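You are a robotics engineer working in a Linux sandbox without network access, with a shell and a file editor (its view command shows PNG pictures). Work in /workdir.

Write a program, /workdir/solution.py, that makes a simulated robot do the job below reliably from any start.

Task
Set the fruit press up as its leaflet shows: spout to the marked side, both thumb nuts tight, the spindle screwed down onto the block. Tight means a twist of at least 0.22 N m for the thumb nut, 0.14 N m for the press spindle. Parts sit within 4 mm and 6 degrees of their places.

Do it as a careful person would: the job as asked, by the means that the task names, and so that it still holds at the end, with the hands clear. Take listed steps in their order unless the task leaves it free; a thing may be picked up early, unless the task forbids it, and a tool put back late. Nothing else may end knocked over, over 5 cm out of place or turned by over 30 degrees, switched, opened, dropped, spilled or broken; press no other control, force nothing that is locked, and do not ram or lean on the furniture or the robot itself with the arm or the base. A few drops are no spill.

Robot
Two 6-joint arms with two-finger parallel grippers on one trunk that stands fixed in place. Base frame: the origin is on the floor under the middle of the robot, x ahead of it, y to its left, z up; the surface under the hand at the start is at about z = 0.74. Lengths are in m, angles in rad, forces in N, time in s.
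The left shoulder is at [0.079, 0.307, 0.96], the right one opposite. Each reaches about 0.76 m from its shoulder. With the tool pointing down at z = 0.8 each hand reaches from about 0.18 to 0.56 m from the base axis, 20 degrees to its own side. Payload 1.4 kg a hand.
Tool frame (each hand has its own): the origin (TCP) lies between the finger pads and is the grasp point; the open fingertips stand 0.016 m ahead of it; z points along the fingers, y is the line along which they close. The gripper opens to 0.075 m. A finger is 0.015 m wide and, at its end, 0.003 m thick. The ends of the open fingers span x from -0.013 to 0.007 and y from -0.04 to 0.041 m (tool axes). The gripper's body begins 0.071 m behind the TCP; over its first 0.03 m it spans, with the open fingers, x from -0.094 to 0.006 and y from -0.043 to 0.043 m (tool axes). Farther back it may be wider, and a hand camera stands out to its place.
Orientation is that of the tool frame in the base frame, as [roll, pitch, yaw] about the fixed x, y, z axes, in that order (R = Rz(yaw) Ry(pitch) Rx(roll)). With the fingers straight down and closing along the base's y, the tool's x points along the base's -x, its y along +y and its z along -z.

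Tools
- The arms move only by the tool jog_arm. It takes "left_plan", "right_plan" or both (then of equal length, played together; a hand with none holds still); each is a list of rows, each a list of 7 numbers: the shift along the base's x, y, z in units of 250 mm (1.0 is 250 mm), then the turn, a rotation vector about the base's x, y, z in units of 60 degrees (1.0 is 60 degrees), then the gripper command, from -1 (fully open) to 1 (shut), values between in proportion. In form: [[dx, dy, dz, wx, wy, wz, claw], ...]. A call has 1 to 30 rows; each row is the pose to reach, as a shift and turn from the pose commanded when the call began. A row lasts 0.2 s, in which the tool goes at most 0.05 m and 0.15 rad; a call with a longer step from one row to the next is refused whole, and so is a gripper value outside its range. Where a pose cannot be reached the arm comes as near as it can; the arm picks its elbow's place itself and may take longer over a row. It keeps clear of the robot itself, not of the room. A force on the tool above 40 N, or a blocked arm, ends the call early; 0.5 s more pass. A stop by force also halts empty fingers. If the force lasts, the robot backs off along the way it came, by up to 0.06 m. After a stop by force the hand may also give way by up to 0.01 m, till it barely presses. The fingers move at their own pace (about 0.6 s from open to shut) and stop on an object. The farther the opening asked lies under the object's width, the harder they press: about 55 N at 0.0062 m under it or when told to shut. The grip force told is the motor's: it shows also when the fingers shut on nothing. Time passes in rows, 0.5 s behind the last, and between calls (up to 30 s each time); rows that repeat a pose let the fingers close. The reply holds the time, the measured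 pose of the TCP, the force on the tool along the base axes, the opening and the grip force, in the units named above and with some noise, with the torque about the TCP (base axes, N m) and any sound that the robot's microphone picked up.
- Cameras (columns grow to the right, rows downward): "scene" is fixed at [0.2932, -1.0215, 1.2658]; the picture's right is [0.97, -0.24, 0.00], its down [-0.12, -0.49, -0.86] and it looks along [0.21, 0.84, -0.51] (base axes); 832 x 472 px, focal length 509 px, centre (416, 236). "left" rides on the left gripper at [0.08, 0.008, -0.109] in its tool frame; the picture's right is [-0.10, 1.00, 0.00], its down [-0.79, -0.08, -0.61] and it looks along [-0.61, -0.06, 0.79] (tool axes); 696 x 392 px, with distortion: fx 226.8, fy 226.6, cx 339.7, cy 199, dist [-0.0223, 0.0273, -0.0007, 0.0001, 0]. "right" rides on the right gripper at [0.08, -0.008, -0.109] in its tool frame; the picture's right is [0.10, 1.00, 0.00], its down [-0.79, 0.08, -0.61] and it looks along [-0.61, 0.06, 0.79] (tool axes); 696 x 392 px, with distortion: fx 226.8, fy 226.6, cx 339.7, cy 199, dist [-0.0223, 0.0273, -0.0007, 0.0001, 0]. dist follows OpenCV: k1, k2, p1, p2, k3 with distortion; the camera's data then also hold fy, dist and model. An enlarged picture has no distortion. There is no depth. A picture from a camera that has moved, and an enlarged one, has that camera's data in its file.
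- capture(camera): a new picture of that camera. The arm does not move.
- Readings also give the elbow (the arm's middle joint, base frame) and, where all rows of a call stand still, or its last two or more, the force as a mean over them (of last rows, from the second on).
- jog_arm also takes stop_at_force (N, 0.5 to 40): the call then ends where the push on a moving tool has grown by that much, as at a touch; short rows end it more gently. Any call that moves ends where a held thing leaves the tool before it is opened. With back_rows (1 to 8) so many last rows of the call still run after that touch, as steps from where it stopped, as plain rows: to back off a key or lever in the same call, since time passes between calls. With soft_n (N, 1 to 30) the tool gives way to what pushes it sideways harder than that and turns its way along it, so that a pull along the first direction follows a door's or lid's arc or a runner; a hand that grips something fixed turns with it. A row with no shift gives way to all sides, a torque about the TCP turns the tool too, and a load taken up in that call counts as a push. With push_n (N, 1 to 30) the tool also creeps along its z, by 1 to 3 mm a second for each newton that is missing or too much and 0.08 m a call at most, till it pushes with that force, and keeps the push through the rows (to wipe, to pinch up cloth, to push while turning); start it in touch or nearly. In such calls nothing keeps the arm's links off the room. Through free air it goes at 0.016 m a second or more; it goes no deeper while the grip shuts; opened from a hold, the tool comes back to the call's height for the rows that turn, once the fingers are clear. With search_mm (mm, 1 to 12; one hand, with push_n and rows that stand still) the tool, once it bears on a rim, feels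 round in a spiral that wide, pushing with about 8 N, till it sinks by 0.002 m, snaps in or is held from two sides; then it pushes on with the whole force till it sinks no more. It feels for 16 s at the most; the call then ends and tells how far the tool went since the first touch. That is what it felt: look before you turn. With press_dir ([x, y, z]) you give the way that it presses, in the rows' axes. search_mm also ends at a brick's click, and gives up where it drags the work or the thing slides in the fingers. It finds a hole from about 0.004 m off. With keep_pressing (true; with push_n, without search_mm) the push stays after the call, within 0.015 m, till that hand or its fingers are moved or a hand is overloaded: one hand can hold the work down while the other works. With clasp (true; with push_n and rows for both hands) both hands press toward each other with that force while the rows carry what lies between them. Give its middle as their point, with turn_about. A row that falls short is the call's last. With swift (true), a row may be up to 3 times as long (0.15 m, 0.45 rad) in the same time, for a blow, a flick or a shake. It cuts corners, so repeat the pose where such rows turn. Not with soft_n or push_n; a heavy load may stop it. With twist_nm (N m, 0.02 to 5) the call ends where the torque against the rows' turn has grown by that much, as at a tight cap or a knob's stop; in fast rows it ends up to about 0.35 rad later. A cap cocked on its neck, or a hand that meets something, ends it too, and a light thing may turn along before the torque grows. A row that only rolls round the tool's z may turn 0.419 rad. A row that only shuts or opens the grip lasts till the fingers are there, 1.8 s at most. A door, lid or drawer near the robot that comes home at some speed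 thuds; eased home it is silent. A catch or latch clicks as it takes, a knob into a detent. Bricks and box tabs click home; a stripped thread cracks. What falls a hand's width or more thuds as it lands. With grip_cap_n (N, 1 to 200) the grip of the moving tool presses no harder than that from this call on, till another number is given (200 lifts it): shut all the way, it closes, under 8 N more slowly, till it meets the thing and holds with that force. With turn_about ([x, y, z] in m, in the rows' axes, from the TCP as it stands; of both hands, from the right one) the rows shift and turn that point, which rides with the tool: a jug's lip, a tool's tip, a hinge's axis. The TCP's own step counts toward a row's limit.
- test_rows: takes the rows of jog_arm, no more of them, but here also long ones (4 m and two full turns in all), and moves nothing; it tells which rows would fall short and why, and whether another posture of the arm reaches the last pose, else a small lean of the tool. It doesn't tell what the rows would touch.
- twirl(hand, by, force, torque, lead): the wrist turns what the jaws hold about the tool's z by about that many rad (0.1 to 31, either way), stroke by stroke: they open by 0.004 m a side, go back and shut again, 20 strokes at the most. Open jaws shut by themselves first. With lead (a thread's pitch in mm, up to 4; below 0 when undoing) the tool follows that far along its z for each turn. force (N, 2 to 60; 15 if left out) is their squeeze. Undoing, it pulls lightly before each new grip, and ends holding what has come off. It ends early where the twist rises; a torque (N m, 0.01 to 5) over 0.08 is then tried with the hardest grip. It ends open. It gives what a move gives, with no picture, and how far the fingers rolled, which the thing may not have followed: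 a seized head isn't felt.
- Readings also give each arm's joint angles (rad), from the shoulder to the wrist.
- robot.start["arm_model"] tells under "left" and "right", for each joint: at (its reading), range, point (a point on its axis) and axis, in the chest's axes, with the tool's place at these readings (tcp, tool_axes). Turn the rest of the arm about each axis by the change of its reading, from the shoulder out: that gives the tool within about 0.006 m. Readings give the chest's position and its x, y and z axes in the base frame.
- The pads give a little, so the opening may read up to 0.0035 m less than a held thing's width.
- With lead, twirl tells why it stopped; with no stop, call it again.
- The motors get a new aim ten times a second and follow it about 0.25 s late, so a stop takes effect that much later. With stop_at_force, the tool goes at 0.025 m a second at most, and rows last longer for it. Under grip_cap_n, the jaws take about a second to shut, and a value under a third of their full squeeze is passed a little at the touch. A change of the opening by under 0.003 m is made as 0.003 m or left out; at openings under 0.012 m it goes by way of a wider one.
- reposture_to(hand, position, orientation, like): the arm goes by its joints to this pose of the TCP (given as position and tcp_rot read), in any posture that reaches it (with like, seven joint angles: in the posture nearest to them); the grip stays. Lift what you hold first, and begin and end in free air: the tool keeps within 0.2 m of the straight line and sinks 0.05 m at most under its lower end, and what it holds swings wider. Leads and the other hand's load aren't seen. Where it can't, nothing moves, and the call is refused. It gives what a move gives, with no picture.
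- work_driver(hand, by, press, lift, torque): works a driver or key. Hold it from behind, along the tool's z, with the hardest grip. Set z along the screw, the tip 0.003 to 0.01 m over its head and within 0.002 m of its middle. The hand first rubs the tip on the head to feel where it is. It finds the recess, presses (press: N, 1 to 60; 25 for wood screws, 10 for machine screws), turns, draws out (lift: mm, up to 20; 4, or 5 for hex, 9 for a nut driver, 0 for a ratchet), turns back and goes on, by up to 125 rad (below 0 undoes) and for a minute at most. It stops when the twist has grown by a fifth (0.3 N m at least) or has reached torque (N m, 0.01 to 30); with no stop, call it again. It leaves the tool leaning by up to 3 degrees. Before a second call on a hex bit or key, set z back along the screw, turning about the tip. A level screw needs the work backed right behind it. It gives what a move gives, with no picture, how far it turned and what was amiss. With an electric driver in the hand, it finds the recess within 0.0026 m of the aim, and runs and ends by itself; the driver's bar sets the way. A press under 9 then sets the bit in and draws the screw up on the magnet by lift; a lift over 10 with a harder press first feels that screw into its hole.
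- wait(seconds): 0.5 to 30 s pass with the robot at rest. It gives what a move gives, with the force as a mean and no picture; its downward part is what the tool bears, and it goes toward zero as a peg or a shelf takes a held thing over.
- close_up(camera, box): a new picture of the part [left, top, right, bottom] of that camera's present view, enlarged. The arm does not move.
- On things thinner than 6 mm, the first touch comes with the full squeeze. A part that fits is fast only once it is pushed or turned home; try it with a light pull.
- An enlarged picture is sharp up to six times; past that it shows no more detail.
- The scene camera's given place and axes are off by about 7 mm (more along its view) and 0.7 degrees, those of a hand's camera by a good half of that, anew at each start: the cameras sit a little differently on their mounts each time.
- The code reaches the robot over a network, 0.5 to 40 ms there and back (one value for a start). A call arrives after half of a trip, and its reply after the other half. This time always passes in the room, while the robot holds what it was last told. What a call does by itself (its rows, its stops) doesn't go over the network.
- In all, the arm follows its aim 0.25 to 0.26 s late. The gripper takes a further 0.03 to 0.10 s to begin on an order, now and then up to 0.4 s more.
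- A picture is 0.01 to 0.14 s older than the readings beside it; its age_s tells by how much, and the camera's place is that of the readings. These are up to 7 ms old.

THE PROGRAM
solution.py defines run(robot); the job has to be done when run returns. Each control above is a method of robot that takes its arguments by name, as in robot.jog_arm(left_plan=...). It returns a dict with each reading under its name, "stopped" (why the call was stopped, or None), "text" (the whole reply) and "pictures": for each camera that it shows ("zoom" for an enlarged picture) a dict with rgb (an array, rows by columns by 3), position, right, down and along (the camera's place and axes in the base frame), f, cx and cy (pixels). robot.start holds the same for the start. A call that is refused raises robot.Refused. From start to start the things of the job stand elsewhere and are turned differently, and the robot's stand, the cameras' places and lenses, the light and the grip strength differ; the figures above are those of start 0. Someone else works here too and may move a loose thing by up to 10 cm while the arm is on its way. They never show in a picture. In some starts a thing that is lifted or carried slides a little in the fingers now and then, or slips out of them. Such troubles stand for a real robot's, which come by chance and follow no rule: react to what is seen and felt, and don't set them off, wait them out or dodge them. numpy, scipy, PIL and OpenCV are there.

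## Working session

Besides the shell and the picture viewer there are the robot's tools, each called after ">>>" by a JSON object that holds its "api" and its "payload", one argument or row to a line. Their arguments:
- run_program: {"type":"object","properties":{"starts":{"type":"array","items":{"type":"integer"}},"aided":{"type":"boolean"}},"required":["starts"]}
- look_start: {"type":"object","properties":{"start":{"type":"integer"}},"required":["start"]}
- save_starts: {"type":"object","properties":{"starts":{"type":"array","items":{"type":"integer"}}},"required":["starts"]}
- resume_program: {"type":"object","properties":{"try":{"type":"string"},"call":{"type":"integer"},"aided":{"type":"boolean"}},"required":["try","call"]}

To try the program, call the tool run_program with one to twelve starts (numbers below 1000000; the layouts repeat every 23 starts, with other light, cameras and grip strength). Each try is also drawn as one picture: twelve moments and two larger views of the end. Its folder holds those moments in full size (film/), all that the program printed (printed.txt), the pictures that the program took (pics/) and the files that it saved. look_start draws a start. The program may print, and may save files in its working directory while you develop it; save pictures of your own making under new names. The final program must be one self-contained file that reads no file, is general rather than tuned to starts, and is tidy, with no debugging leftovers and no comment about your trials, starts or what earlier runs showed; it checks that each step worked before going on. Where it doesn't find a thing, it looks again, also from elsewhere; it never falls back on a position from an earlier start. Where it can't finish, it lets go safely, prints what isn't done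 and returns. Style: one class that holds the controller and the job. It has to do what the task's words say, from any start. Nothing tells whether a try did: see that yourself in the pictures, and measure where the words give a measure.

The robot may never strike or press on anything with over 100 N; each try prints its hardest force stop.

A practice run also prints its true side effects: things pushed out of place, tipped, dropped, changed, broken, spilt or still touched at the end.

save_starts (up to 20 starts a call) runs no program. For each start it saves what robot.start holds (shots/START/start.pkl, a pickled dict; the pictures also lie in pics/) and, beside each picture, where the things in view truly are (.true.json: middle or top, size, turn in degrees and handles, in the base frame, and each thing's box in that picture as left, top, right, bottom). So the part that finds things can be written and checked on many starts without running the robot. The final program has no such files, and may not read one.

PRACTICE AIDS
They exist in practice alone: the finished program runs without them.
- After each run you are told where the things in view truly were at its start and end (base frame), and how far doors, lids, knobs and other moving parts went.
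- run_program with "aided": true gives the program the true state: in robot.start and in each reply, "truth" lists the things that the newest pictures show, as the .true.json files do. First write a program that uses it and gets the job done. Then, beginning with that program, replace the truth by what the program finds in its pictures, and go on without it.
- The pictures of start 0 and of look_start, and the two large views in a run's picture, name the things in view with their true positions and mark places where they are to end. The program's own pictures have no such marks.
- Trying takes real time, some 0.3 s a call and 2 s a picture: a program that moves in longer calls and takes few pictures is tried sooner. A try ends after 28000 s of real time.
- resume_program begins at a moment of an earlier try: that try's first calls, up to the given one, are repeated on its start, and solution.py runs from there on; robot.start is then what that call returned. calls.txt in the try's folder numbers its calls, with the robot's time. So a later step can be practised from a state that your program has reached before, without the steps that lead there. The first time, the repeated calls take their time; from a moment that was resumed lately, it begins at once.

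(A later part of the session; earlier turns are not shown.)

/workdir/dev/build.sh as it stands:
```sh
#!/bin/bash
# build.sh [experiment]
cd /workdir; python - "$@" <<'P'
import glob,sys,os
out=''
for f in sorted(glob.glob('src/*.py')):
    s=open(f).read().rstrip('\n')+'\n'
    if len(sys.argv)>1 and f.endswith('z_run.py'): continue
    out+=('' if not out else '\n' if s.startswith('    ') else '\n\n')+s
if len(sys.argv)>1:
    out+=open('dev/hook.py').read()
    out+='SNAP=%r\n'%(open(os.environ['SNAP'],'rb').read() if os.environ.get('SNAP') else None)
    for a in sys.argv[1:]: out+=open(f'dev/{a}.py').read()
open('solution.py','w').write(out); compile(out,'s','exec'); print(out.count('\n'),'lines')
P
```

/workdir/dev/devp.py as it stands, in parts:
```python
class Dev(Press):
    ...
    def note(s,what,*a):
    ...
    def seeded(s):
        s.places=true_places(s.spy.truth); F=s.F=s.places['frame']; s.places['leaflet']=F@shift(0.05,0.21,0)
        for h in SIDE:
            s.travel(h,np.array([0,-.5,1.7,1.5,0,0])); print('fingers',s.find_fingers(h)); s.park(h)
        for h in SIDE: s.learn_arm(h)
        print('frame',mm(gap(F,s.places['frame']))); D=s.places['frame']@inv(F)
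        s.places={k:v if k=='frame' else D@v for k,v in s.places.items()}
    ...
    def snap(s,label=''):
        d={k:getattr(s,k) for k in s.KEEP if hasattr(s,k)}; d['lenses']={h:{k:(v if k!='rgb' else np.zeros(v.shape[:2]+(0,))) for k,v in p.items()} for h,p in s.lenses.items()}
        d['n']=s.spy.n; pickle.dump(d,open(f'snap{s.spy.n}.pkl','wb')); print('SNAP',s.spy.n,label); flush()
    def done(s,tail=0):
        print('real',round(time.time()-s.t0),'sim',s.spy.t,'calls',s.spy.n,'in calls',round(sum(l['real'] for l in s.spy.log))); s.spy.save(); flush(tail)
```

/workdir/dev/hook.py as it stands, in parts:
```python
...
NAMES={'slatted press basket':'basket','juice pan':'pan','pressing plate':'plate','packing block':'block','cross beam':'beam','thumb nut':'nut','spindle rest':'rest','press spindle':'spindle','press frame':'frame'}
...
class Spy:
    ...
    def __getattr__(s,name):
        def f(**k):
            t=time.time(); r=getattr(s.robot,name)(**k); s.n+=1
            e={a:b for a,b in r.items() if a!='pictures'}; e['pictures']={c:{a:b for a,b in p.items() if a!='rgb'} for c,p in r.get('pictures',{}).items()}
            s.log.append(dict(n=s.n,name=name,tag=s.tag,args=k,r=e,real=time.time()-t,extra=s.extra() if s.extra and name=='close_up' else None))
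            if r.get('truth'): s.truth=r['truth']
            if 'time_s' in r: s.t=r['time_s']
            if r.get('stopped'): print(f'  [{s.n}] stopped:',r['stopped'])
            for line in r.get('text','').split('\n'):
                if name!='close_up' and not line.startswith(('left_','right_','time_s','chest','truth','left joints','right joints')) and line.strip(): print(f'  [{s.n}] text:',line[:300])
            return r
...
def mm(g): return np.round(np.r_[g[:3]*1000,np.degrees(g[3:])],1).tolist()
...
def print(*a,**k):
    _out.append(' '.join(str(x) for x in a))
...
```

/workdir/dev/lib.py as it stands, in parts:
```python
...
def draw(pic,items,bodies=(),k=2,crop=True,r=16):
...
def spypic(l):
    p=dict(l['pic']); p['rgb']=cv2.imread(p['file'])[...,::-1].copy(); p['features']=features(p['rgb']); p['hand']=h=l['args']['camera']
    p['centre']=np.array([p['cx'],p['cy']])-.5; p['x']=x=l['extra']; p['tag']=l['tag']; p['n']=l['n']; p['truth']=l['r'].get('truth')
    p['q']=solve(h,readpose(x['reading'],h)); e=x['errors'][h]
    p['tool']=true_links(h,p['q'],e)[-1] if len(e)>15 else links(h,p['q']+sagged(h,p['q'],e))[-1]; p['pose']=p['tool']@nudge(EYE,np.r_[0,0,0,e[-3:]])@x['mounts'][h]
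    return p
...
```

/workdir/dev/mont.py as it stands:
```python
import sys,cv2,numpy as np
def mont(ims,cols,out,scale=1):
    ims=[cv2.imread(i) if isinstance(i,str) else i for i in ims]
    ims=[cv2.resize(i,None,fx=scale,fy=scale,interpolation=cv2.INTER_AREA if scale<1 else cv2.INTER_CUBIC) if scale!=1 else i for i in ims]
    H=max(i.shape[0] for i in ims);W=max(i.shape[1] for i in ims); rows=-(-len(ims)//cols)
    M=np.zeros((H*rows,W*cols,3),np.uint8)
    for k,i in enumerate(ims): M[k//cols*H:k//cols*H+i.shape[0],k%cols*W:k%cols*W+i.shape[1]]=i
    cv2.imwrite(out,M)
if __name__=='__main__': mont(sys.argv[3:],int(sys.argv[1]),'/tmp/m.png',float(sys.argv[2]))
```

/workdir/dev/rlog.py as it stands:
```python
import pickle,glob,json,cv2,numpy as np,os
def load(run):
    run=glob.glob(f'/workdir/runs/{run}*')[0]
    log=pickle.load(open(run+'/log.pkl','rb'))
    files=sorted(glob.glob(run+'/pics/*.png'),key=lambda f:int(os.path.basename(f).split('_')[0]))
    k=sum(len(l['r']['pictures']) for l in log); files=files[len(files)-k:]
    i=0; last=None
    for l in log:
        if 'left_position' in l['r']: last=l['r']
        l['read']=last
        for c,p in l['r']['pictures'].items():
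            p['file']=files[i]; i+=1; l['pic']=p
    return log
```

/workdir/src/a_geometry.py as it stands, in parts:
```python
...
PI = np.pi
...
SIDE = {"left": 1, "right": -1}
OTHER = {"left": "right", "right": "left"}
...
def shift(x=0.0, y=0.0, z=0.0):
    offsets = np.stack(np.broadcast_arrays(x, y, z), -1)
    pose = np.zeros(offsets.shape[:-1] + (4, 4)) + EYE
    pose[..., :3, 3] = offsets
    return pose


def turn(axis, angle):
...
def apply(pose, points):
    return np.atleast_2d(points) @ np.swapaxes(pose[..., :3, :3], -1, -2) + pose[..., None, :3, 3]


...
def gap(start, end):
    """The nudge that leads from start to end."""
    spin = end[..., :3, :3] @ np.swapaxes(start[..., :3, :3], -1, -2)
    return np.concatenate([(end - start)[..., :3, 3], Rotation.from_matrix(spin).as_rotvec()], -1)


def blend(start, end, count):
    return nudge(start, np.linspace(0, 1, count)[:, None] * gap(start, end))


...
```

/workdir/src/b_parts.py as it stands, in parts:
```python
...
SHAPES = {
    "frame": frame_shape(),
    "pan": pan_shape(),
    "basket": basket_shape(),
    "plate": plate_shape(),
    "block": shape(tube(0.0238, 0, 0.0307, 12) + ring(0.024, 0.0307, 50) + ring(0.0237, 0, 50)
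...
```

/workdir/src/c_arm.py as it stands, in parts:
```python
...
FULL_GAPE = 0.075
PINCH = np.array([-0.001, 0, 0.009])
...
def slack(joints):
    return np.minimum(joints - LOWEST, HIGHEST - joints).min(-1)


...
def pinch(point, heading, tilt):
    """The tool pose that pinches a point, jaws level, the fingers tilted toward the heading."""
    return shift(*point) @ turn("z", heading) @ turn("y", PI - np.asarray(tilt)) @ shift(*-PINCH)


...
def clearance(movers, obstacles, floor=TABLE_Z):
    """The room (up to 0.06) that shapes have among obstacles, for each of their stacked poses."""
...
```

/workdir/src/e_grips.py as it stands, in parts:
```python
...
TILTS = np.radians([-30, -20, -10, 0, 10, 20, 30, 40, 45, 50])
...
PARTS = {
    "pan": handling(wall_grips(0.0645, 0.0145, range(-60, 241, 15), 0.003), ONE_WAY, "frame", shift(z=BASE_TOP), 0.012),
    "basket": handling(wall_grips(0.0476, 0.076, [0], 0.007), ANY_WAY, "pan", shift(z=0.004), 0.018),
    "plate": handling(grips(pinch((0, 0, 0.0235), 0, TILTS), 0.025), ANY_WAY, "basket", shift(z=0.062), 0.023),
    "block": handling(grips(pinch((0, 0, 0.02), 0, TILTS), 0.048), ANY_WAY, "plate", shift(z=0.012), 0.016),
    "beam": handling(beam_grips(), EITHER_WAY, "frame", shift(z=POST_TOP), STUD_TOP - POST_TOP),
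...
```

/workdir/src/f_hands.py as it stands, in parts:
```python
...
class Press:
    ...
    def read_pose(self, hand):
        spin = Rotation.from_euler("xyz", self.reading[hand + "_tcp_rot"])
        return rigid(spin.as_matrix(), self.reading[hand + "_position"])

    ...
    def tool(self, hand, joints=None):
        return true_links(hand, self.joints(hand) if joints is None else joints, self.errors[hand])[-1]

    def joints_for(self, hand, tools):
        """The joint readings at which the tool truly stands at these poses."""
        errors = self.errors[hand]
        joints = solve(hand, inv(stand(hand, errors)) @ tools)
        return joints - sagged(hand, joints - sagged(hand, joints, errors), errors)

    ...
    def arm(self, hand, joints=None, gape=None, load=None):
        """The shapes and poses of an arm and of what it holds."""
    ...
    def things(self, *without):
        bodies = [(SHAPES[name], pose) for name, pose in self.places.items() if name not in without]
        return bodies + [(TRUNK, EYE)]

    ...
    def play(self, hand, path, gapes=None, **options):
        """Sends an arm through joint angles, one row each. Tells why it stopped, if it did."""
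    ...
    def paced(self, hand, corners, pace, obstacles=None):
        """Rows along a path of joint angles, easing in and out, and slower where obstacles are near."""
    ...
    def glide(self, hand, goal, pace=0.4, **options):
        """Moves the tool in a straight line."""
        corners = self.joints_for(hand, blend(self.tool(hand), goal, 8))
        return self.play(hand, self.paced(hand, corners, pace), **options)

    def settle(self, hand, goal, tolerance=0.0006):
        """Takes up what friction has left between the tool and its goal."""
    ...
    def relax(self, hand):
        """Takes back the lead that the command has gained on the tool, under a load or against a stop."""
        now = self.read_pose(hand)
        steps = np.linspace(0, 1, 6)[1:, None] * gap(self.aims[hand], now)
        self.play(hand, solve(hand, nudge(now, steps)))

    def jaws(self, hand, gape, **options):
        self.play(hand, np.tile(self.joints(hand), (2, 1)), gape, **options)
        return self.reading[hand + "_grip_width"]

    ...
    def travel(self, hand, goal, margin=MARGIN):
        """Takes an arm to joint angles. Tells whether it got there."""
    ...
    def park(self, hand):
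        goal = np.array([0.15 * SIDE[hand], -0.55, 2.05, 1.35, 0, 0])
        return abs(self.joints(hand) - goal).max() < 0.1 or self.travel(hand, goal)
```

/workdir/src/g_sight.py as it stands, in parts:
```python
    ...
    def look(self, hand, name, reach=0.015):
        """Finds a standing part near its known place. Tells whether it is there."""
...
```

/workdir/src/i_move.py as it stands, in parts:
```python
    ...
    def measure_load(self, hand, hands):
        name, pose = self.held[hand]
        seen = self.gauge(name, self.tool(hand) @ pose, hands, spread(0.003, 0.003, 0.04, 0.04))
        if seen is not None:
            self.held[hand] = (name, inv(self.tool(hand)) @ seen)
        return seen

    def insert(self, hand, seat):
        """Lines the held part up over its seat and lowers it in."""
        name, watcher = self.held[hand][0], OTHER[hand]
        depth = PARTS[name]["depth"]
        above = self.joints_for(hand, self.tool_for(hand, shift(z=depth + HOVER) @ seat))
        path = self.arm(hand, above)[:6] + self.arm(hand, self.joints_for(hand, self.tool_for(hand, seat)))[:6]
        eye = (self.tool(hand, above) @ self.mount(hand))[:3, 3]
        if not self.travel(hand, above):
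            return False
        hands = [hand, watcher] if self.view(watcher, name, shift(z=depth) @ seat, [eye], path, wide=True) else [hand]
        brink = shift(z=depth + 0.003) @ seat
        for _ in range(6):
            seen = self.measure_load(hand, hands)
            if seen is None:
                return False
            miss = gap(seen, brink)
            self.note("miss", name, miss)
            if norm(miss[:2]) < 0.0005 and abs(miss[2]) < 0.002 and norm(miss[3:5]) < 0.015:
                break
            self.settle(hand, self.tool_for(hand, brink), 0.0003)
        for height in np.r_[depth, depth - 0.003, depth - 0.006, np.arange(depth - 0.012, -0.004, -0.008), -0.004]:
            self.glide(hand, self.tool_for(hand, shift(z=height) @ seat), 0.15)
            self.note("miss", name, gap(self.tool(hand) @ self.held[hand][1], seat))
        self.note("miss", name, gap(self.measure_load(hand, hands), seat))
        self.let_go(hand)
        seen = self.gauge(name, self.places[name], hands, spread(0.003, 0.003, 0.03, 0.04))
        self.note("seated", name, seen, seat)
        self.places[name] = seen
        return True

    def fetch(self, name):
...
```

```bash
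cd /workdir && cat > src/k_screw.py <<'P'
    # Screwing.

    def sweep(self, name, height, drop):
        """The hand, tilt and last heading for quarter turns of a part about its upright axis."""
        headings, span = np.radians(np.arange(-180, 180, 5)), 21
        points = apply(self.places[name], [(0, 0, height), (0, 0, height - drop)])
        tools = np.array([pinch(point, headings[:, None], TILTS) for point in points])
        options = []
        for hand in SIDE:
            joints = self.joints_for(hand, tools)
            free = slack(joints).min(0)
            costs = np.where(free > 0.03, 0.15 / (abs(free) + 0.05) + 0.5 * (1 - np.cos(TILTS)), np.inf)
            index = np.nonzero(np.isfinite(costs))
            if len(index[0]):
                bodies = self.arm(hand, joints[(slice(None), *index)], FULL_GAPE if name == "spindle" else PARTS[name]["gape"])
                room = clearance(bodies[:6], self.things(name)).min(0)
                costs[index] += np.where(room > 0.002, 0.003 / abs(room), np.inf)
            worst = np.max([np.roll(costs, -step, 0) for step in range(span)], 0)
            last, tilt = np.unravel_index(np.argmin(worst), worst.shape)
            options.append((worst[last, tilt], hand, TILTS[tilt], headings[last + 0] + np.radians(5)))
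        self.note("sweep", name, options)
        return min(options)[1:]

    def twist(self, hand):
        """The torque that resists a clockwise turn about the upright axis through the pinch."""
        lever = -self.read_pose(hand)[:3, :3] @ PINCH
        return self.reading[hand + "_moment"][2] + np.cross(lever, self.reading[hand + "_contact_force"])[2]
P
cat > dev/e6.py <<'P'
def nut(p,name,n):
    t=[t for t in p.spy.truth if NAMES.get(t['name'])==name.split()[0]]
    t=min(t,key=lambda t:norm(np.array(t['centre'])-p.places[name][:3,3])) if t else None
    return t and (t['centre'],t['yaw'],t['tilt'])
def run(robot):
    p=Dev(robot)
    try:
        h='right'
        for k in range(4): p.play(h,p.joints(h)[None]); print('hold',p.reading[h+'_position'],p.reading[h+'_tcp_rot'],p.reading[h+'_contact_force'])
        for k in range(3): p.reading=p.robot.wait(seconds=1); print('wait',p.reading[h+'_position'],p.reading[h+'_tcp_rot'],p.reading[h+'_contact_force'])
        name='nut 1'; hand,tilt,last=p.sweep(name,.0155,.008); p.park(OTHER[hand]); p.gape[hand]=PARTS[name]['gape']
        H=last+np.array([0,PI/4,PI/2]); C=[]
        at=lambda c,hd: pinch(c+[0,0,.0155],hd,tilt)
        print(p.travel(hand,p.joints_for(hand,at(p.places[name][:3,3],H[0])@shift(z=-.03))))
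        for hd in H:
            p.play(hand,p.paced(hand,p.joints_for(hand,blend(p.tool(hand),at(p.places[name][:3,3],hd)@shift(z=-.015),8)),.6))
            p.look(hand,name,.006); C.append(p.places[name][:3,3])
        C=np.array(C); dz=0
        def arc(a,b,z0,z1):
            hs=np.linspace(a,b,13); return np.array([at(np.array([np.interp(x,H,C[:,i]) for i in range(3)])+[0,0,z],x) for x,z in zip(hs,np.linspace(z0,z1,13))])
        p.glide(hand,arc(H[2],H[0],0,0)[0],.3)
        for k in range(30):
            A=arc(H[2],H[0],dz,dz-.002); p.settle(hand,A[0],.0015); w=p.jaws(hand,0,grip_cap_n=12); t0=p.twist(hand)
            st=p.play(hand,p.paced(hand,p.joints_for(hand,A),.8),twist_nm=.3); t1=p.twist(hand); F=p.reading[hand+'_contact_force']; m=mm(gap(p.tool(hand),A[-1]))
            if st: break
            p.relax(hand); p.jaws(hand,PARTS[name]['gape']); p.play(hand,p.paced(hand,p.joints_for(hand,arc(H[0],H[2],dz,dz)),1))
            p.places[name][:3,3]=C[2]+[0,0,dz]; o=len(_out); p.look(hand,name,.004); del _out[o:]; dz=p.places[name][2,3]-C[2,2]
            print(k,p.spy.n,round(p.spy.t),'w',w,p.reading[hand+'_grasp_force'],'tw',round(t0,2),round(t1,2),F,m,'dz',round(dz*1000,1),nut(p,name,0))
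        print('stop',k,w,t0,t1,F,m,nut(p,name,0)); p.snap('seated nut')
    except Exception: print(traceback.format_exc()); p.snap('error')
    finally: p.done()
P
SNAP=runs/011_start2/snap567.pkl dev/build.sh devp e6
```

```text
1284 lines
```

>>> {"api": "resume_program", "payload": {
  "try": "011_start2",
  "call": 567,
  "aided": true
}}

```text
start 2: the program ran to its end; ended at 985 s after 212 calls; force stops 1, the hardest at 48 N; side effects: none; picture: runs/012_start2/film.png
truly, at the start (base frame, m): juice pan middle [0.582, 0.252, 0.751], turned 44.0 degrees; slatted press basket middle [0.541, -0.216, 0.782], turned 11.0 degrees; pressing plate middle [0.505, 0.474, 0.754], turned -31.0 degrees; packing block middle [0.344, 0.115, 0.756], turned 156.0 degrees; cross beam middle [0.309, -0.531, 0.751], turned -163.0 degrees; thumb nut middle [0.362, -0.27, 0.793], turned -83.0 degrees; thumb nut middle [0.368, -0.319, 0.793], turned -83.0 degrees; press spindle middle [0.493, -0.414, 0.748], turned 34.0 degrees; spindle rest middle [0.369, -0.324, 0.761], turned -83.0 degrees; press frame middle [0.495, 0.0, 0.833], turned -90.0 degrees
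truly, at the end (base frame, m): juice pan middle [0.481, 0.0, 0.777], turned -91.0 degrees; slatted press basket middle [0.504, -0.01, 0.816], turned 12.0 degrees; pressing plate middle [0.507, -0.011, 0.849], turned -83.0 degrees; packing block middle [0.308, 0.13, 0.756], turned 158.0 degrees; cross beam middle [0.306, -0.543, 0.751], turned -159.0 degrees; thumb nut middle [0.346, -0.318, 0.793], turned -90.0 degrees; thumb nut middle [0.346, -0.368, 0.793], turned -90.0 degrees; press spindle middle [0.493, -0.414, 0.748], turned 34.0 degrees; press frame middle [0.495, 0.0, 0.833], turned -90.0 degrees; spindle rest middle [0.346, -0.373, 0.761], turned -90.0 degrees; press leaflet middle [0.858, -0.017, 0.873], turned -102.0 degrees
```

```bash
cd /workdir && cat runs/012*/dev.txt | sed 's/np.float64//g' | cut -c1-230
```

```text
  [568] text: stops so far: 1, the hardest at 48 N
hold [0.3846, -0.0075, 1.0844] [3.035, 0.918, -2.131] [-0.2, -1.1, -0.2]
  [569] text: stops so far: 1, the hardest at 48 N
hold [0.3846, -0.0074, 1.0844] [3.035, 0.918, -2.131] [-0.3, -1.3, -1.3]
  [570] text: stops so far: 1, the hardest at 48 N
hold [0.3846, -0.0074, 1.0844] [3.035, 0.918, -2.131] [-0.1, -1.2, -1.2]
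  [571] text: stops so far: 1, the hardest at 48 N
hold [0.3846, -0.0074, 1.0844] [3.035, 0.918, -2.131] [-1.6, -0.4, -0.5]
  [572] text: stops so far: 1, the hardest at 48 N
wait [0.3847, -0.0074, 1.0844] [3.035, 0.918, -2.131] [-0.6, -0.8, -0.7]
  [573] text: stops so far: 1, the hardest at 48 N
wait [0.3847, -0.0074, 1.0845] [3.035, 0.918, -2.131] [-0.9, -0.2, -0.8]
  [574] text: stops so far: 1, the hardest at 48 N
wait [0.3847, -0.0073, 1.0845] [3.035, 0.918, -2.131] [-1.2, -0.2, -0.8]
[574 502s] sweep nut 1 [((1.0027157901702606), 'left', (0.5235987755982988), (-1.4835298641951802)), ((inf), 'right', (-0.5235987755982988), (-3.0543261909900767))]
  [575] text: stops so far: 1, the hardest at 48 N
  [576] text: stops so far: 1, the hardest at 48 N
True
  [577] text: stops so far: 1, the hardest at 48 N
[578 511s] look left nut 1 0.25 [4.3, 3.9, -1.1, 0.0, 0.0, -0.1] vs true [153.1, 409.6, 143.3, -0.1, -0.6, 29.3]
  [579] text: stops so far: 1, the hardest at 48 N
[580 515s] look left nut 1 0.34 [0.4, 3.6, -2.4, 0.2, 0.0, -8.4] vs true [149.2, 409.3, 142.0, -0.0, -0.6, 21.0]
  [581] text: stops so far: 1, the hardest at 48 N
[582 519s] look left nut 1 0.3 [-1.0, 5.3, -1.4, -0.1, 0.2, 10.5] vs true [147.8, 411.0, 142.9, -0.1, -0.4, 39.9]
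  [583] text: stops so far: 1, the hardest at 48 N
  [584] text: stops so far: 1, the hardest at 48 N
  [585] text: stops so far: 1, the hardest at 48 N
  [586] text: stops so far: 1, the hardest at 48 N
  [587] text: stops so far: 1, the hardest at 48 N
  [588] text: stops so far: 1, the hardest at 48 N
  [589] text: stops so far: 1, the hardest at 48 N
0 590 536 w 0.0 0.0 tw 0.01 0.08 [-3.4, 0.1, -0.5] [0.3, -0.8, -0.5, -0.4, 0.4, -0.3] dz 0.0 ([0.346, -0.318, 0.793], -90.0, 0)
  [591] text: stops so far: 1, the hardest at 48 N
  [592] text: stops so far: 1, the hardest at 48 N
  [593] text: stops so far: 1, the hardest at 48 N
  [594] text: stops so far: 1, the hardest at 48 N
  [595] text: stops so far: 1, the hardest at 48 N
  [596] text: stops so far: 1, the hardest at 48 N
1 597 552 w 0.0 0.1 tw 0.03 0.13 [-9.3, 2.5, -4.5] [0.5, -0.2, -0.2, -0.4, 0.6, -0.2] dz 0.0 ([0.346, -0.318, 0.793], -90.0, 0)
  [598] text: stops so far: 1, the hardest at 48 N
  [599] text: stops so far: 1, the hardest at 48 N
  [600] text: stops so far: 1, the hardest at 48 N
  [601] text: stops so far: 1, the hardest at 48 N
  [602] text: stops so far: 1, the hardest at 48 N
2 603 567 w 0.0 0.1 tw -0.04 0.12 [-9.0, 1.5, -2.5] [1.0, -0.1, -1.5, -0.4, 0.4, -0.3] dz 0.0 ([0.346, -0.318, 0.793], -90.0, 0)
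  [604] text: stops so far: 1, the hardest at 48 N
  [605] text: stops so far: 1, the hardest at 48 N
  [606] text: stops so far: 1, the hardest at 48 N
  [607] text: stops so far: 1, the hardest at 48 N
  [608] text: stops so far: 1, the hardest at 48 N
3 609 582 w 0.0 0.0 tw 0.01 0.09 [-4.5, 1.0, -1.3] [1.3, 0.9, 0.2, -0.1, 0.3, -0.0] dz 0.0 ([0.346, -0.318, 0.793], -90.0, 0)
  [610] text: stops so far: 1, the hardest at 48 N
  [611] text: stops so far: 1, the hardest at 48 N
  [612] text: stops so far: 1, the hardest at 48 N
  [613] text: stops so far: 1, the hardest at 48 N
  [614] text: stops so far: 1, the hardest at 48 N
  [615] text: stops so far: 1, the hardest at 48 N
4 616 598 w 0.0 0.0 tw 0.01 0.08 [-8.9, 3.0, -2.1] [0.3, 1.1, -1.3, -0.4, 0.5, -0.5] dz 0.0 ([0.346, -0.318, 0.793], -90.0, 0)
  [617] text: stops so far: 1, the hardest at 48 N
  [618] text: stops so far: 1, the hardest at 48 N
  [619] text: stops so far: 1, the hardest at 48 N
  [620] text: stops so far: 1, the hardest at 48 N
  [621] text: stops so far: 1, the hardest at 48 N
  [622] text: stops so far: 1, the hardest at 48 N
5 623 614 w 0.0 0.1 tw 0.0 -0.03 [4.9, -0.3, 0.5] [0.2, 1.0, -1.3, -0.6, 0.5, 0.0] dz 0.0 ([0.346, -0.318, 0.793], -90.0, 0)
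  [624] text: stops so far: 1, the hardest at 48 N
  [625] text: stops so far: 1, the hardest at 48 N
  [626] text: stops so far: 1, the hardest at 48 N
  [627] text: stops so far: 1, the hardest at 48 N
  [628] text: stops so far: 1, the hardest at 48 N
6 629 629 w 0.0 0.1 tw -0.0 0.06 [-2.9, 1.1, -0.2] [1.1, 0.3, 0.5, -0.5, 0.4, -0.2] dz 0.0 ([0.346, -0.318, 0.793], -90.0, 0)
  [630] text: stops so far: 1, the hardest at 48 N
  [631] text: stops so far: 1, the hardest at 48 N
  [632] text: stops so far: 1, the hardest at 48 N
  [633] text: stops so far: 1, the hardest at 48 N
  [634] text: stops so far: 1, the hardest at 48 N
  [635] text: stops so far: 1, the hardest at 48 N
7 636 645 w 0.0 0.0 tw 0.01 0.07 [-9.5, 2.8, -2.0] [0.2, 0.1, -0.9, -0.1, 0.3, -0.1] dz 0.0 ([0.346, -0.318, 0.793], -90.0, 0)
  [637] text: stops so far: 1, the hardest at 48 N
  [638] text: stops so far: 1, the hardest at 48 N
  [639] text: stops so far: 1, the hardest at 48 N
  [640] text: stops so far: 1, the hardest at 48 N
  [641] text: stops so far: 1, the hardest at 48 N
  [642] text: stops so far: 1, the hardest at 48 N
8 643 660 w 0.0 0.1 tw -0.03 0.08 [-2.1, -0.1, -0.6] [0.8, 0.4, -0.1, -0.1, 0.5, -0.3] dz 0.0 ([0.346, -0.318, 0.793], -90.0, 0)
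  [644] text: stops so far: 1, the hardest at 48 N
  [645] text: stops so far: 1, the hardest at 48 N
  [646] text: stops so far: 1, the hardest at 48 N
  [647] text: stops so far: 1, the hardest at 48 N
  [648] text: stops so far: 1, the hardest at 48 N
  [649] text: stops so far: 1, the hardest at 48 N
9 650 676 w 0.0 0.1 tw 0.01 0.04 [-3.3, 0.1, 0.0] [1.8, 0.4, -0.6, -0.1, 0.4, -0.2] dz 0.0 ([0.346, -0.318, 0.793], -90.0, 0)
  [651] text: stops so far: 1, the hardest at 48 N
  [652] text: stops so far: 1, the hardest at 48 N
  [653] text: stops so far: 1, the hardest at 48 N
  [654] text: stops so far: 1, the hardest at 48 N
  [655] text: stops so far: 1, the hardest at 48 N
10 656 691 w 0.0 0.0 tw -0.05 0.04 [-5.0, 1.1, -1.5] [0.4, 0.0, -1.1, -0.3, 0.7, -0.2] dz 0.0 ([0.346, -0.318, 0.793], -90.0, 0)
  [657] text: stops so far: 1, the hardest at 48 N
  [658] text: stops so far: 1, the hardest at 48 N
  [659] text: stops so far: 1, the hardest at 48 N
  [660] text: stops so far: 1, the hardest at 48 N
  [661] text: stops so far: 1, the hardest at 48 N
  [662] text: stops so far: 1, the hardest at 48 N
11 663 707 w 0.0 0.0 tw -0.0 0.08 [-7.4, 2.1, -3.5] [0.6, 1.0, -1.0, -0.1, 0.4, -0.3] dz 0.0 ([0.346, -0.318, 0.793], -90.0, 0)
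  [664] text: stops so far: 1, the hardest at 48 N
  [665] text: stops so far: 1, the hardest at 48 N
  [666] text: stops so far: 1, the hardest at 48 N
  [667] text: stops so far: 1, the hardest at 48 N
  [668] text: stops so far: 1, the hardest at 48 N
  [669] text: stops so far: 1, the hardest at 48 N
12 670 723 w 0.0 0.2 tw 0.03 0.03 [-9.2, 3.2, -2.6] [-0.1, 1.2, -1.0, -0.3, 0.2, 0.0] dz 0.0 ([0.346, -0.318, 0.793], -90.0, 0)
  [671] text: stops so far: 1, the hardest at 48 N
  [672] text: stops so far: 1, the hardest at 48 N
  [673] text: stops so far: 1, the hardest at 48 N
  [674] text: stops so far: 1, the hardest at 48 N
  [675] text: stops so far: 1, the hardest at 48 N
13 676 739 w 0.0 0.0 tw -0.0 0.03 [1.5, -0.6, 0.0] [0.9, 1.3, -0.3, -0.1, 0.7, -0.2] dz 0.0 ([0.346, -0.318, 0.793], -90.0, 0)
  [677] text: stops so far: 1, the hardest at 48 N
  [678] text: stops so far: 1, the hardest at 48 N
  [679] text: stops so far: 1, the hardest at 48 N
  [680] text: stops so far: 1, the hardest at 48 N
  [681] text: stops so far: 1, the hardest at 48 N
14 682 754 w 0.0 0.1 tw -0.03 0.07 [-4.6, 0.7, -2.3] [0.7, 0.4, -0.1, -0.1, 0.4, -0.2] dz 0.0 ([0.346, -0.318, 0.793], -90.0, 0)
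  [683] text: stops so far: 1, the hardest at 48 N
  [684] text: stops so far: 1, the hardest at 48 N
  [685] text: stops so far: 1, the hardest at 48 N
  [686] text: stops so far: 1, the hardest at 48 N
  [687] text: stops so far: 1, the hardest at 48 N
15 688 769 w 0.0 0.1 tw 0.01 0.03 [3.7, -2.0, 0.5] [0.8, 0.0, -1.0, -0.1, 0.5, -0.5] dz 0.0 ([0.346, -0.318, 0.793], -90.0, 0)
  [689] text: stops so far: 1, the hardest at 48 N
  [690] text: stops so far: 1, the hardest at 48 N
  [691] text: stops so far: 1, the hardest at 48 N
  [692] text: stops so far: 1, the hardest at 48 N
  [693] text: stops so far: 1, the hardest at 48 N
  [694] text: stops so far: 1, the hardest at 48 N
16 695 785 w 0.0 0.1 tw -0.01 0.06 [-8.7, 1.6, -3.8] [0.5, -0.1, -0.7, -0.2, 0.4, -0.0] dz 0.0 ([0.346, -0.318, 0.793], -90.0, 0)
  [696] text: stops so far: 1, the hardest at 48 N
  [697] text: stops so far: 1, the hardest at 48 N
  [698] text: stops so far: 1, the hardest at 48 N
  [699] text: stops so far: 1, the hardest at 48 N
  [700] text: stops so far: 1, the hardest at 48 N
17 701 800 w 0.0 0.1 tw -0.02 0.03 [-9.6, 3.8, -2.8] [1.2, 1.1, -1.0, -0.3, 0.3, -0.2] dz 0.0 ([0.346, -0.318, 0.793], -90.0, 0)
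  [702] text: stops so far: 1, the hardest at 48 N
  [703] text: stops so far: 1, the hardest at 48 N
  [704] text: stops so far: 1, the hardest at 48 N
  [705] text: stops so far: 1, the hardest at 48 N
  [706] text: stops so far: 1, the hardest at 48 N
18 707 815 w 0.0 0.1 tw 0.02 0.01 [3.2, -1.0, 0.4] [1.0, 0.1, -0.3, -0.1, 0.3, -0.2] dz 0.0 ([0.346, -0.318, 0.793], -90.0, 0)
  [708] text: stops so far: 1, the hardest at 48 N
  [709] text: stops so far: 1, the hardest at 48 N
  [710] text: stops so far: 1, the hardest at 48 N
  [711] text: stops so far: 1, the hardest at 48 N
  [712] text: stops so far: 1, the hardest at 48 N
  [713] text: stops so far: 1, the hardest at 48 N
19 714 831 w 0.0 0.0 tw -0.0 0.09 [-4.7, 0.4, -1.4] [1.9, 0.9, -0.5, 0.0, 0.5, 0.1] dz 0.0 ([0.346, -0.318, 0.793], -90.0, 0)
  [715] text: stops so far: 1, the hardest at 48 N
  [716] text: stops so far: 1, the hardest at 48 N
  [717] text: stops so far: 1, the hardest at 48 N
  [718] text: stops so far: 1, the hardest at 48 N
  [719] text: stops so far: 1, the hardest at 48 N
  [720] text: stops so far: 1, the hardest at 48 N
20 721 846 w 0.0 0.0 tw -0.0 0.08 [-6.7, 1.6, -1.7] [0.6, 0.5, -1.7, 0.0, 0.4, 0.0] dz 0.0 ([0.346, -0.318, 0.793], -90.0, 0)
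  [722] text: stops so far: 1, the hardest at 48 N
  [723] text: stops so far: 1, the hardest at 48 N
  [724] text: stops so far: 1, the hardest at 48 N
  [725] text: stops so far: 1, the hardest at 48 N
  [726] text: stops so far: 1, the hardest at 48 N
21 727 862 w 0.0 0.1 tw 0.01 0.02 [-3.5, 0.7, -1.6] [0.9, -0.3, 0.1, -0.3, 0.7, -0.2] dz 0.0 ([0.346, -0.318, 0.793], -90.0, 0)
  [728] text: stops so far: 1, the hardest at 48 N
  [729] text: stops so far: 1, the hardest at 48 N
  [730] text: stops so far: 1, the hardest at 48 N
  [731] text: stops so far: 1, the hardest at 48 N
  [732] text: stops so far: 1, the hardest at 48 N
22 733 876 w 0.0 0.0 tw -0.0 0.02 [-4.6, 1.1, -1.9] [0.1, 0.2, -0.8, -0.3, 0.6, -0.0] dz 0.0 ([0.346, -0.318, 0.793], -90.0, 0)
  [734] text: stops so far: 1, the hardest at 48 N
  [735] text: stops so far: 1, the hardest at 48 N
  [736] text: stops so far: 1, the hardest at 48 N
  [737] text: stops so far: 1, the hardest at 48 N
  [738] text: stops so far: 1, the hardest at 48 N
23 739 891 w 0.0 0.1 tw -0.01 0.04 [4.5, -1.1, 1.6] [0.4, 0.3, -1.6, 0.1, 0.6, -0.1] dz 0.0 ([0.346, -0.318, 0.793], -90.0, 0)
  [740] text: stops so far: 1, the hardest at 48 N
  [741] text: stops so far: 1, the hardest at 48 N
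  [742] text: stops so far: 1, the hardest at 48 N
  [743] text: stops so far: 1, the hardest at 48 N
  [744] text: stops so far: 1, the hardest at 48 N
24 745 906 w 0.0 0.1 tw -0.01 0.06 [-3.7, 0.5, -1.0] [1.1, 0.7, -0.9, -0.5, 0.5, -0.5] dz 0.0 ([0.346, -0.318, 0.793], -90.0, 0)
  [746] text: stops so far: 1, the hardest at 48 N
  [747] text: stops so far: 1, the hardest at 48 N
  [748] text: stops so far: 1, the hardest at 48 N
  [749] text: stops so far: 1, the hardest at 48 N
  [750] text: stops so far: 1, the hardest at 48 N
  [751] text: stops so far: 1, the hardest at 48 N
25 752 922 w 0.0 0.0 tw -0.0 0.07 [-4.3, 1.6, -1.8] [0.5, 0.2, -2.3, -0.0, 0.4, -0.2] dz 0.0 ([0.346, -0.318, 0.793], -90.0, 0)
  [753] text: stops so far: 1, the hardest at 48 N
  [754] text: stops so far: 1, the hardest at 48 N
  [755] text: stops so far: 1, the hardest at 48 N
  [756] text: stops so far: 1, the hardest at 48 N
  [757] text: stops so far: 1, the hardest at 48 N
  [758] text: stops so far: 1, the hardest at 48 N
26 759 938 w 0.0 0.0 tw -0.03 0.03 [-3.2, -0.4, -2.5] [1.3, 0.4, -0.5, -0.0, 0.5, -0.1] dz 0.0 ([0.346, -0.318, 0.793], -90.0, 0)
  [760] text: stops so far: 1, the hardest at 48 N
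  [761] text: stops so far: 1, the hardest at 48 N
  [762] text: stops so far: 1, the hardest at 48 N
  [763] text: stops so far: 1, the hardest at 48 N
  [764] text: stops so far: 1, the hardest at 48 N
  [765] text: stops so far: 1, the hardest at 48 N
27 766 954 w 0.0 0.0 tw -0.03 0.11 [-9.2, 1.7, -3.0] [-0.1, 0.4, -1.4, -0.3, 0.2, 0.0] dz 0.0 ([0.346, -0.318, 0.793], -90.0, 0)
  [767] text: stops so far: 1, the hardest at 48 N
  [768] text: stops so far: 1, the hardest at 48 N
  [769] text: stops so far: 1, the hardest at 48 N
  [770] text: stops so far: 1, the hardest at 48 N
  [771] text: stops so far: 1, the hardest at 48 N
  [772] text: stops so far: 1, the hardest at 48 N
28 773 969 w 0.0 0.1 tw -0.01 0.03 [1.7, -1.1, -0.8] [0.8, 0.1, -0.7, -0.5, 0.7, -0.3] dz 0.0 ([0.346, -0.318, 0.793], -90.0, 0)
  [774] text: stops so far: 1, the hardest at 48 N
  [775] text: stops so far: 1, the hardest at 48 N
  [776] text: stops so far: 1, the hardest at 48 N
  [777] text: stops so far: 1, the hardest at 48 N
  [778] text: stops so far: 1, the hardest at 48 N
29 779 985 w 0.0 0.0 tw 0.0 0.11 [-7.3, 1.4, -0.8] [0.7, -0.1, -0.7, -0.1, 0.3, -0.3] dz 0.0 ([0.346, -0.318, 0.793], -90.0, 0)
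stop 29 0.0 0.0039042290440998452 0.10790371298712584 [-7.3, 1.4, -0.8] [0.7, -0.1, -0.7, -0.1, 0.3, -0.3] ([0.346, -0.318, 0.793], -90.0, 0)
SNAP 779 seated nut
real 360 sim 984.7 calls 779 in calls 344
```

```bash
cd /workdir && python - <<'P'
s=open('dev/hook.py').read()
s=s.replace("'truth','left joints','right joints'))","'truth','left joints','right joints','stops so far'))")
open('dev/hook.py','w').write(s)
s=open('src/i_move.py').read()
s=s.replace("""        for _ in range(6):
            seen = self.measure_load(hand, hands)""","""        for _ in range(3):
            seen = self.measure_load(hand, hands)""")
s=s.replace("norm(miss[:2]) < 0.0005 and abs(miss[2]) < 0.002","norm(miss[:2]) < 0.001 and abs(miss[2]) < 0.003")
open('src/i_move.py','w').write(s)
P
cat > dev/e7.py <<'P'
def nut(p,name,n=0):
    t=[t for t in p.spy.truth if NAMES.get(t['name'])==name.split()[0]]
    t=min(t,key=lambda t:norm(np.array(t['centre'])-p.places[name][:3,3])) if t else None
    return t and (t['centre'],t['yaw'],t['tilt'])
def run(robot):
    p=Dev(robot)
    try:
        h='right'; 
        for ax,d in ((1,.0004),(1,-.0004),(2,-.0004),(2,.0004),(0,.0004),(0,-.0004)):
            o=[]; a=np.array(p.reading[h+'_position'])
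            for k in range(12):
                row=[0]*6+[-1]; row[ax]=d/.25; p.reading=p.robot.jog_arm(right_plan=[row]); o.append(np.round((np.array(p.reading[h+'_position'])-a)*1e4).astype(int))
            print('R ramp',ax,d,*[' '.join(map(str,c))+' |' for c in np.array(o).T])
        p.seeded(); p.places['block']=p.places['block']
        p.fetch('beam'); p.fetch('nut 1'); print('R',nut(p,'beam'),nut(p,'nut 1'))
        name='nut 1'; hand,tilt,last=p.sweep(name,.0155,.008); p.park(OTHER[hand]); p.gape[hand]=PARTS[name]['gape']
        H=last+np.array([0,PI/4,PI/2]); C=[]
        at=lambda c,hd: pinch(c+[0,0,.0155],hd,tilt)
        assert p.travel(hand,p.joints_for(hand,at(p.places[name][:3,3],H[0])@shift(z=-.03)))
        for hd in H:
            p.play(hand,p.paced(hand,p.joints_for(hand,blend(p.tool(hand),at(p.places[name][:3,3],hd)@shift(z=-.015),8)),.6))
            assert p.look(hand,name,.006); C.append(p.places[name][:3,3].copy())
        C=np.array(C); dz=0
        def arc(a,b,z0,z1):
            hs=np.linspace(a,b,13); return np.array([at(np.array([np.interp(x,H,C[:,i]) for i in range(3)])+[0,0,z],x) for x,z in zip(hs,np.linspace(z0,z1,13))])
        p.glide(hand,arc(H[2],H[0],0,0)[0],.3)
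        for k in range(30):
            A=arc(H[2],H[0],dz,dz-.002); p.settle(hand,A[0],.0015); w=p.jaws(hand,0,grip_cap_n=12); t0=p.twist(hand); G=p.reading[hand+'_grasp_force']; p.aims[hand]=p.read_pose(hand); assert w>.02
            st=p.play(hand,p.paced(hand,p.joints_for(hand,A),.8),twist_nm=.3); t1=p.twist(hand); F=p.reading[hand+'_contact_force']; m=mm(gap(p.tool(hand),A[-1]))
            if st: break
            p.relax(hand); p.jaws(hand,PARTS[name]['gape']); p.play(hand,p.paced(hand,p.joints_for(hand,arc(H[0],H[2],dz,dz)),1))
            p.places[name][:3,3]=C[2]+[0,0,dz]; p.look(hand,name,.004); dz=p.places[name][2,3]-C[2,2]
            print('R',k,round(p.spy.t),'w',w,G,'tw',round(t0,2),round(t1,2),F,m,'dz',round(dz*1000,1),nut(p,name))
        print('R stop',st,k,w,t0,t1,F,m,nut(p,name))
        for cap in (12,25,200):
            p.relax(hand); p.jaws(hand,PARTS[name]['gape']); now=H[0]+m[5]*-PI/180; p.play(hand,p.paced(hand,p.joints_for(hand,arc(H[0],H[2],dz,dz)),1)) if cap>12 else p.glide(hand,arc(H[2],H[0],dz,dz)[0],.5)
            p.settle(hand,arc(H[2],H[0],dz,dz)[0],.0015); w=p.jaws(hand,0,grip_cap_n=cap); p.aims[hand]=p.read_pose(hand); o=[]; T0=p.tool(hand)
            for j in range(14):
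                p.play(hand,p.joints_for(hand,np.array([shift(*C[2])@turn('z',-.06)@shift(*-C[2])@p.tool(hand)]*3))); p.spy.capture(camera=hand)
                o.append((round(np.degrees(gap(p.tool(hand),T0)[5])),round(p.twist(hand),2),p.reading[hand+'_grip_width'],nut(p,name)[1]))
            print('R cap',cap,w,p.reading[hand+'_grasp_force'],o)
        p.relax(hand); p.jaws(hand,PARTS[name]['gape'],grip_cap_n=200); p.glide(hand,p.tool(hand)@shift(z=-.05))
    except Exception: print(traceback.format_exc()); p.snap('error')
    finally: p.done()
P
dev/build.sh devp e7
```

```text
1297 lines
```

>>> {"api": "run_program", "payload": {
  "starts": [2],
  "aided": true
}}

```text
start 2: the program ran to its end; ended at 121 s after 115 calls; force stops 0; side effects: none; picture: runs/013_start2/film.png
truly, at the start (base frame, m): juice pan middle [0.582, 0.252, 0.751], turned 44.0 degrees; slatted press basket middle [0.541, -0.216, 0.782], turned 11.0 degrees; pressing plate middle [0.505, 0.474, 0.754], turned -31.0 degrees; packing block middle [0.344, 0.115, 0.756], turned 156.0 degrees; cross beam middle [0.309, -0.531, 0.751], turned -163.0 degrees; thumb nut middle [0.362, -0.27, 0.793], turned -83.0 degrees; thumb nut middle [0.368, -0.319, 0.793], turned -83.0 degrees; press spindle middle [0.493, -0.414, 0.748], turned 34.0 degrees; spindle rest middle [0.369, -0.324, 0.761], turned -83.0 degrees; press frame middle [0.495, 0.0, 0.833], turned -90.0 degrees
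truly, at the end (base frame, m): juice pan middle [0.582, 0.252, 0.751], turned 44.0 degrees; slatted press basket middle [0.541, -0.216, 0.782], turned 11.0 degrees; pressing plate middle [0.505, 0.474, 0.754], turned -31.0 degrees; packing block middle [0.344, 0.115, 0.756], turned 156.0 degrees; cross beam middle [0.378, -0.544, 0.751], turned -158.0 degrees; thumb nut middle [0.362, -0.27, 0.793], turned -83.0 degrees; thumb nut middle [0.368, -0.319, 0.793], turned -83.0 degrees; press spindle middle [0.493, -0.414, 0.748], turned 34.0 degrees; spindle rest middle [0.369, -0.324, 0.761], turned -83.0 degrees
```

```bash
cd /workdir && cat runs/013*/dev.txt | sed 's/np.float64//g' | grep -E '^R|text|stopped|Error|File|sweep|seated' | cut -c1-420
```

```text
R ramp 1 0.0004 2 4 4 4 4 3 -1 1 0 0 0 2 | 1 5 5 8 8 10 15 28 28 28 28 37 | 0 -2 -2 -3 -3 -4 -5 -11 -11 -11 -11 -6 |
R ramp 1 -0.0004 -1 -2 -2 -3 -3 -8 -8 -8 -8 -8 -8 -12 | 1 -3 -2 -4 -3 -5 -5 -9 -9 -16 -16 -24 | 1 0 0 0 0 2 2 1 1 3 3 1 |
R ramp 2 -0.0004 0 0 0 3 3 7 7 7 18 13 11 10 | 0 0 -1 -3 -3 -7 -7 -7 -2 -10 -7 -7 | 0 0 0 -1 -1 -7 -6 -6 -12 -11 -22 -23 |
R ramp 2 0.0004 0 0 -3 -2 -2 -2 -6 0 -5 -4 -4 2 | 0 0 -2 1 1 1 3 1 2 2 2 2 | 0 0 1 2 1 1 5 10 12 12 12 26 |
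R ramp 0 0.0004 0 3 3 15 16 19 19 20 22 22 38 38 | 0 0 1 -8 -9 -11 -11 -11 -7 -7 -10 -11 | 0 -4 -4 5 5 3 4 4 -1 0 2 2 |
R ramp 0 -0.0004 0 -2 -2 -4 -4 -4 -9 -9 -20 -18 -19 -27 | 0 -2 -2 -4 -4 -4 -3 -3 -3 1 1 5 | 0 0 0 1 1 1 -2 -2 -7 -7 -7 -7 |
  [115] stopped: stopped in row 6 (right hand): the held thing left the tool; the commanded pose is now the measured one
  [115] text: stopped in row 6 (right hand): the held thing left the tool; the commanded pose is now the measured one
  File "solution.py", line 1268, in run
  File "solution.py", line 1144, in fetch
    raise RuntimeError("insert")
RuntimeError: insert
```

```bash
cd /workdir && cat runs/013*/dev.txt | sed 's/np.float64//g' | sed -n 7,22p | cut -c1-200; cd dev; python - <<'P'
from lib import *
L=load('013_start2')
for l in L[-9:]:
    r=l['r']
    if 'right_position' in r: print(l['n'],len(l['args'].get('right_plan',[])),r['right_position'],r['right_contact_force'],r['right_grip_width'],r['right_grasp_force'])
P
```

```text
fingers 0.7633019140895905
fingers 0.6993262008078138
frame [-0.8, 0.1, 0.0, 0.0, 0.0, 0.0]
[100 103s] plan beam right at [0.    0.    0.012] cost 2.07 final tilt 45 45 heading 17 -270
[102 107s] look right beam 0.84 [1.1, -1.8, 1.2, 0.1, -0.4, -0.3] vs true [1.1, -1.8, 1.2, 0.1, -0.4, -0.3]
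[104 109s] look right beam 0.78 [1.3, 1.6, -0.1, 0.0, -0.1, 0.2] vs true [2.4, -0.2, 1.1, 0.2, -0.5, -0.0]
[113 118s] took right beam 0.036 0.036
[114 118s] hold right beam 0.77 [-0.3, -0.0, 0.4, 0.1, -0.2, -0.2] 
  [115] stopped: stopped in row 6 (right hand): the held thing left the tool; the commanded pose is now the measured one
  [115] text: stopped in row 6 (right hand): the held thing left the tool; the commanded pose is now the measured one
Traceback (most recent call last):
  File "solution.py", line 1268, in run
    p.fetch('beam'); p.fetch('nut 1'); print('R',nut(p,'beam'),nut(p,'nut 1'))
    ~~~~~~~^^^^^^^^
  File "solution.py", line 1144, in fetch
    raise RuntimeError("insert")
107 1 [0.2981, -0.54, 0.7605] [0.2, -1.3, 0.7] 0.0561 0.0
108 1 [0.2972, -0.5401, 0.7602] [0.2, 0.2, 0.5] 0.0561 0.1
109 1 [0.297, -0.5389, 0.7603] [-0.2, -0.2, -0.4] 0.0561 0.0
110 1 [0.2973, -0.5392, 0.7608] [-0.1, 1.2, -2.6] 0.0561 0.0
111 2 [0.2983, -0.5399, 0.7609] [-0.3, -0.2, -0.9] 0.036 60.3
112 6 [0.2901, -0.5322, 0.7863] [0.7, -0.8, -7.1] 0.036 59.4
113 4 [0.2967, -0.5414, 0.7946] [-0.8, 0.1, -5.3] 0.036 59.8
115 18 [0.4288, -0.5486, 0.8671] [1.3, -2.8, 1.1] 0.0 43.1
```

```bash
cd /workdir/dev; python - <<'P'
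from lib import *
L=load('011_start2'); ims=[]
for l in L:
    if l['n'] in (416,417,418,419,545,546,547,559):
        p=spypic(l); n,g,q,sc=l['fit']
        if n!='frame':
            b=[m for m in L if m['n']==l['n']-1][0]['fit']; p['pose']=b[1]@inv(b[2])@p['pose']
        ims.append(draw(p,[(SHAPES[n],q)],k=1,crop=False,r=12))
mont(ims,2,'/tmp/m.png')
P
```

```text
(no output)
```

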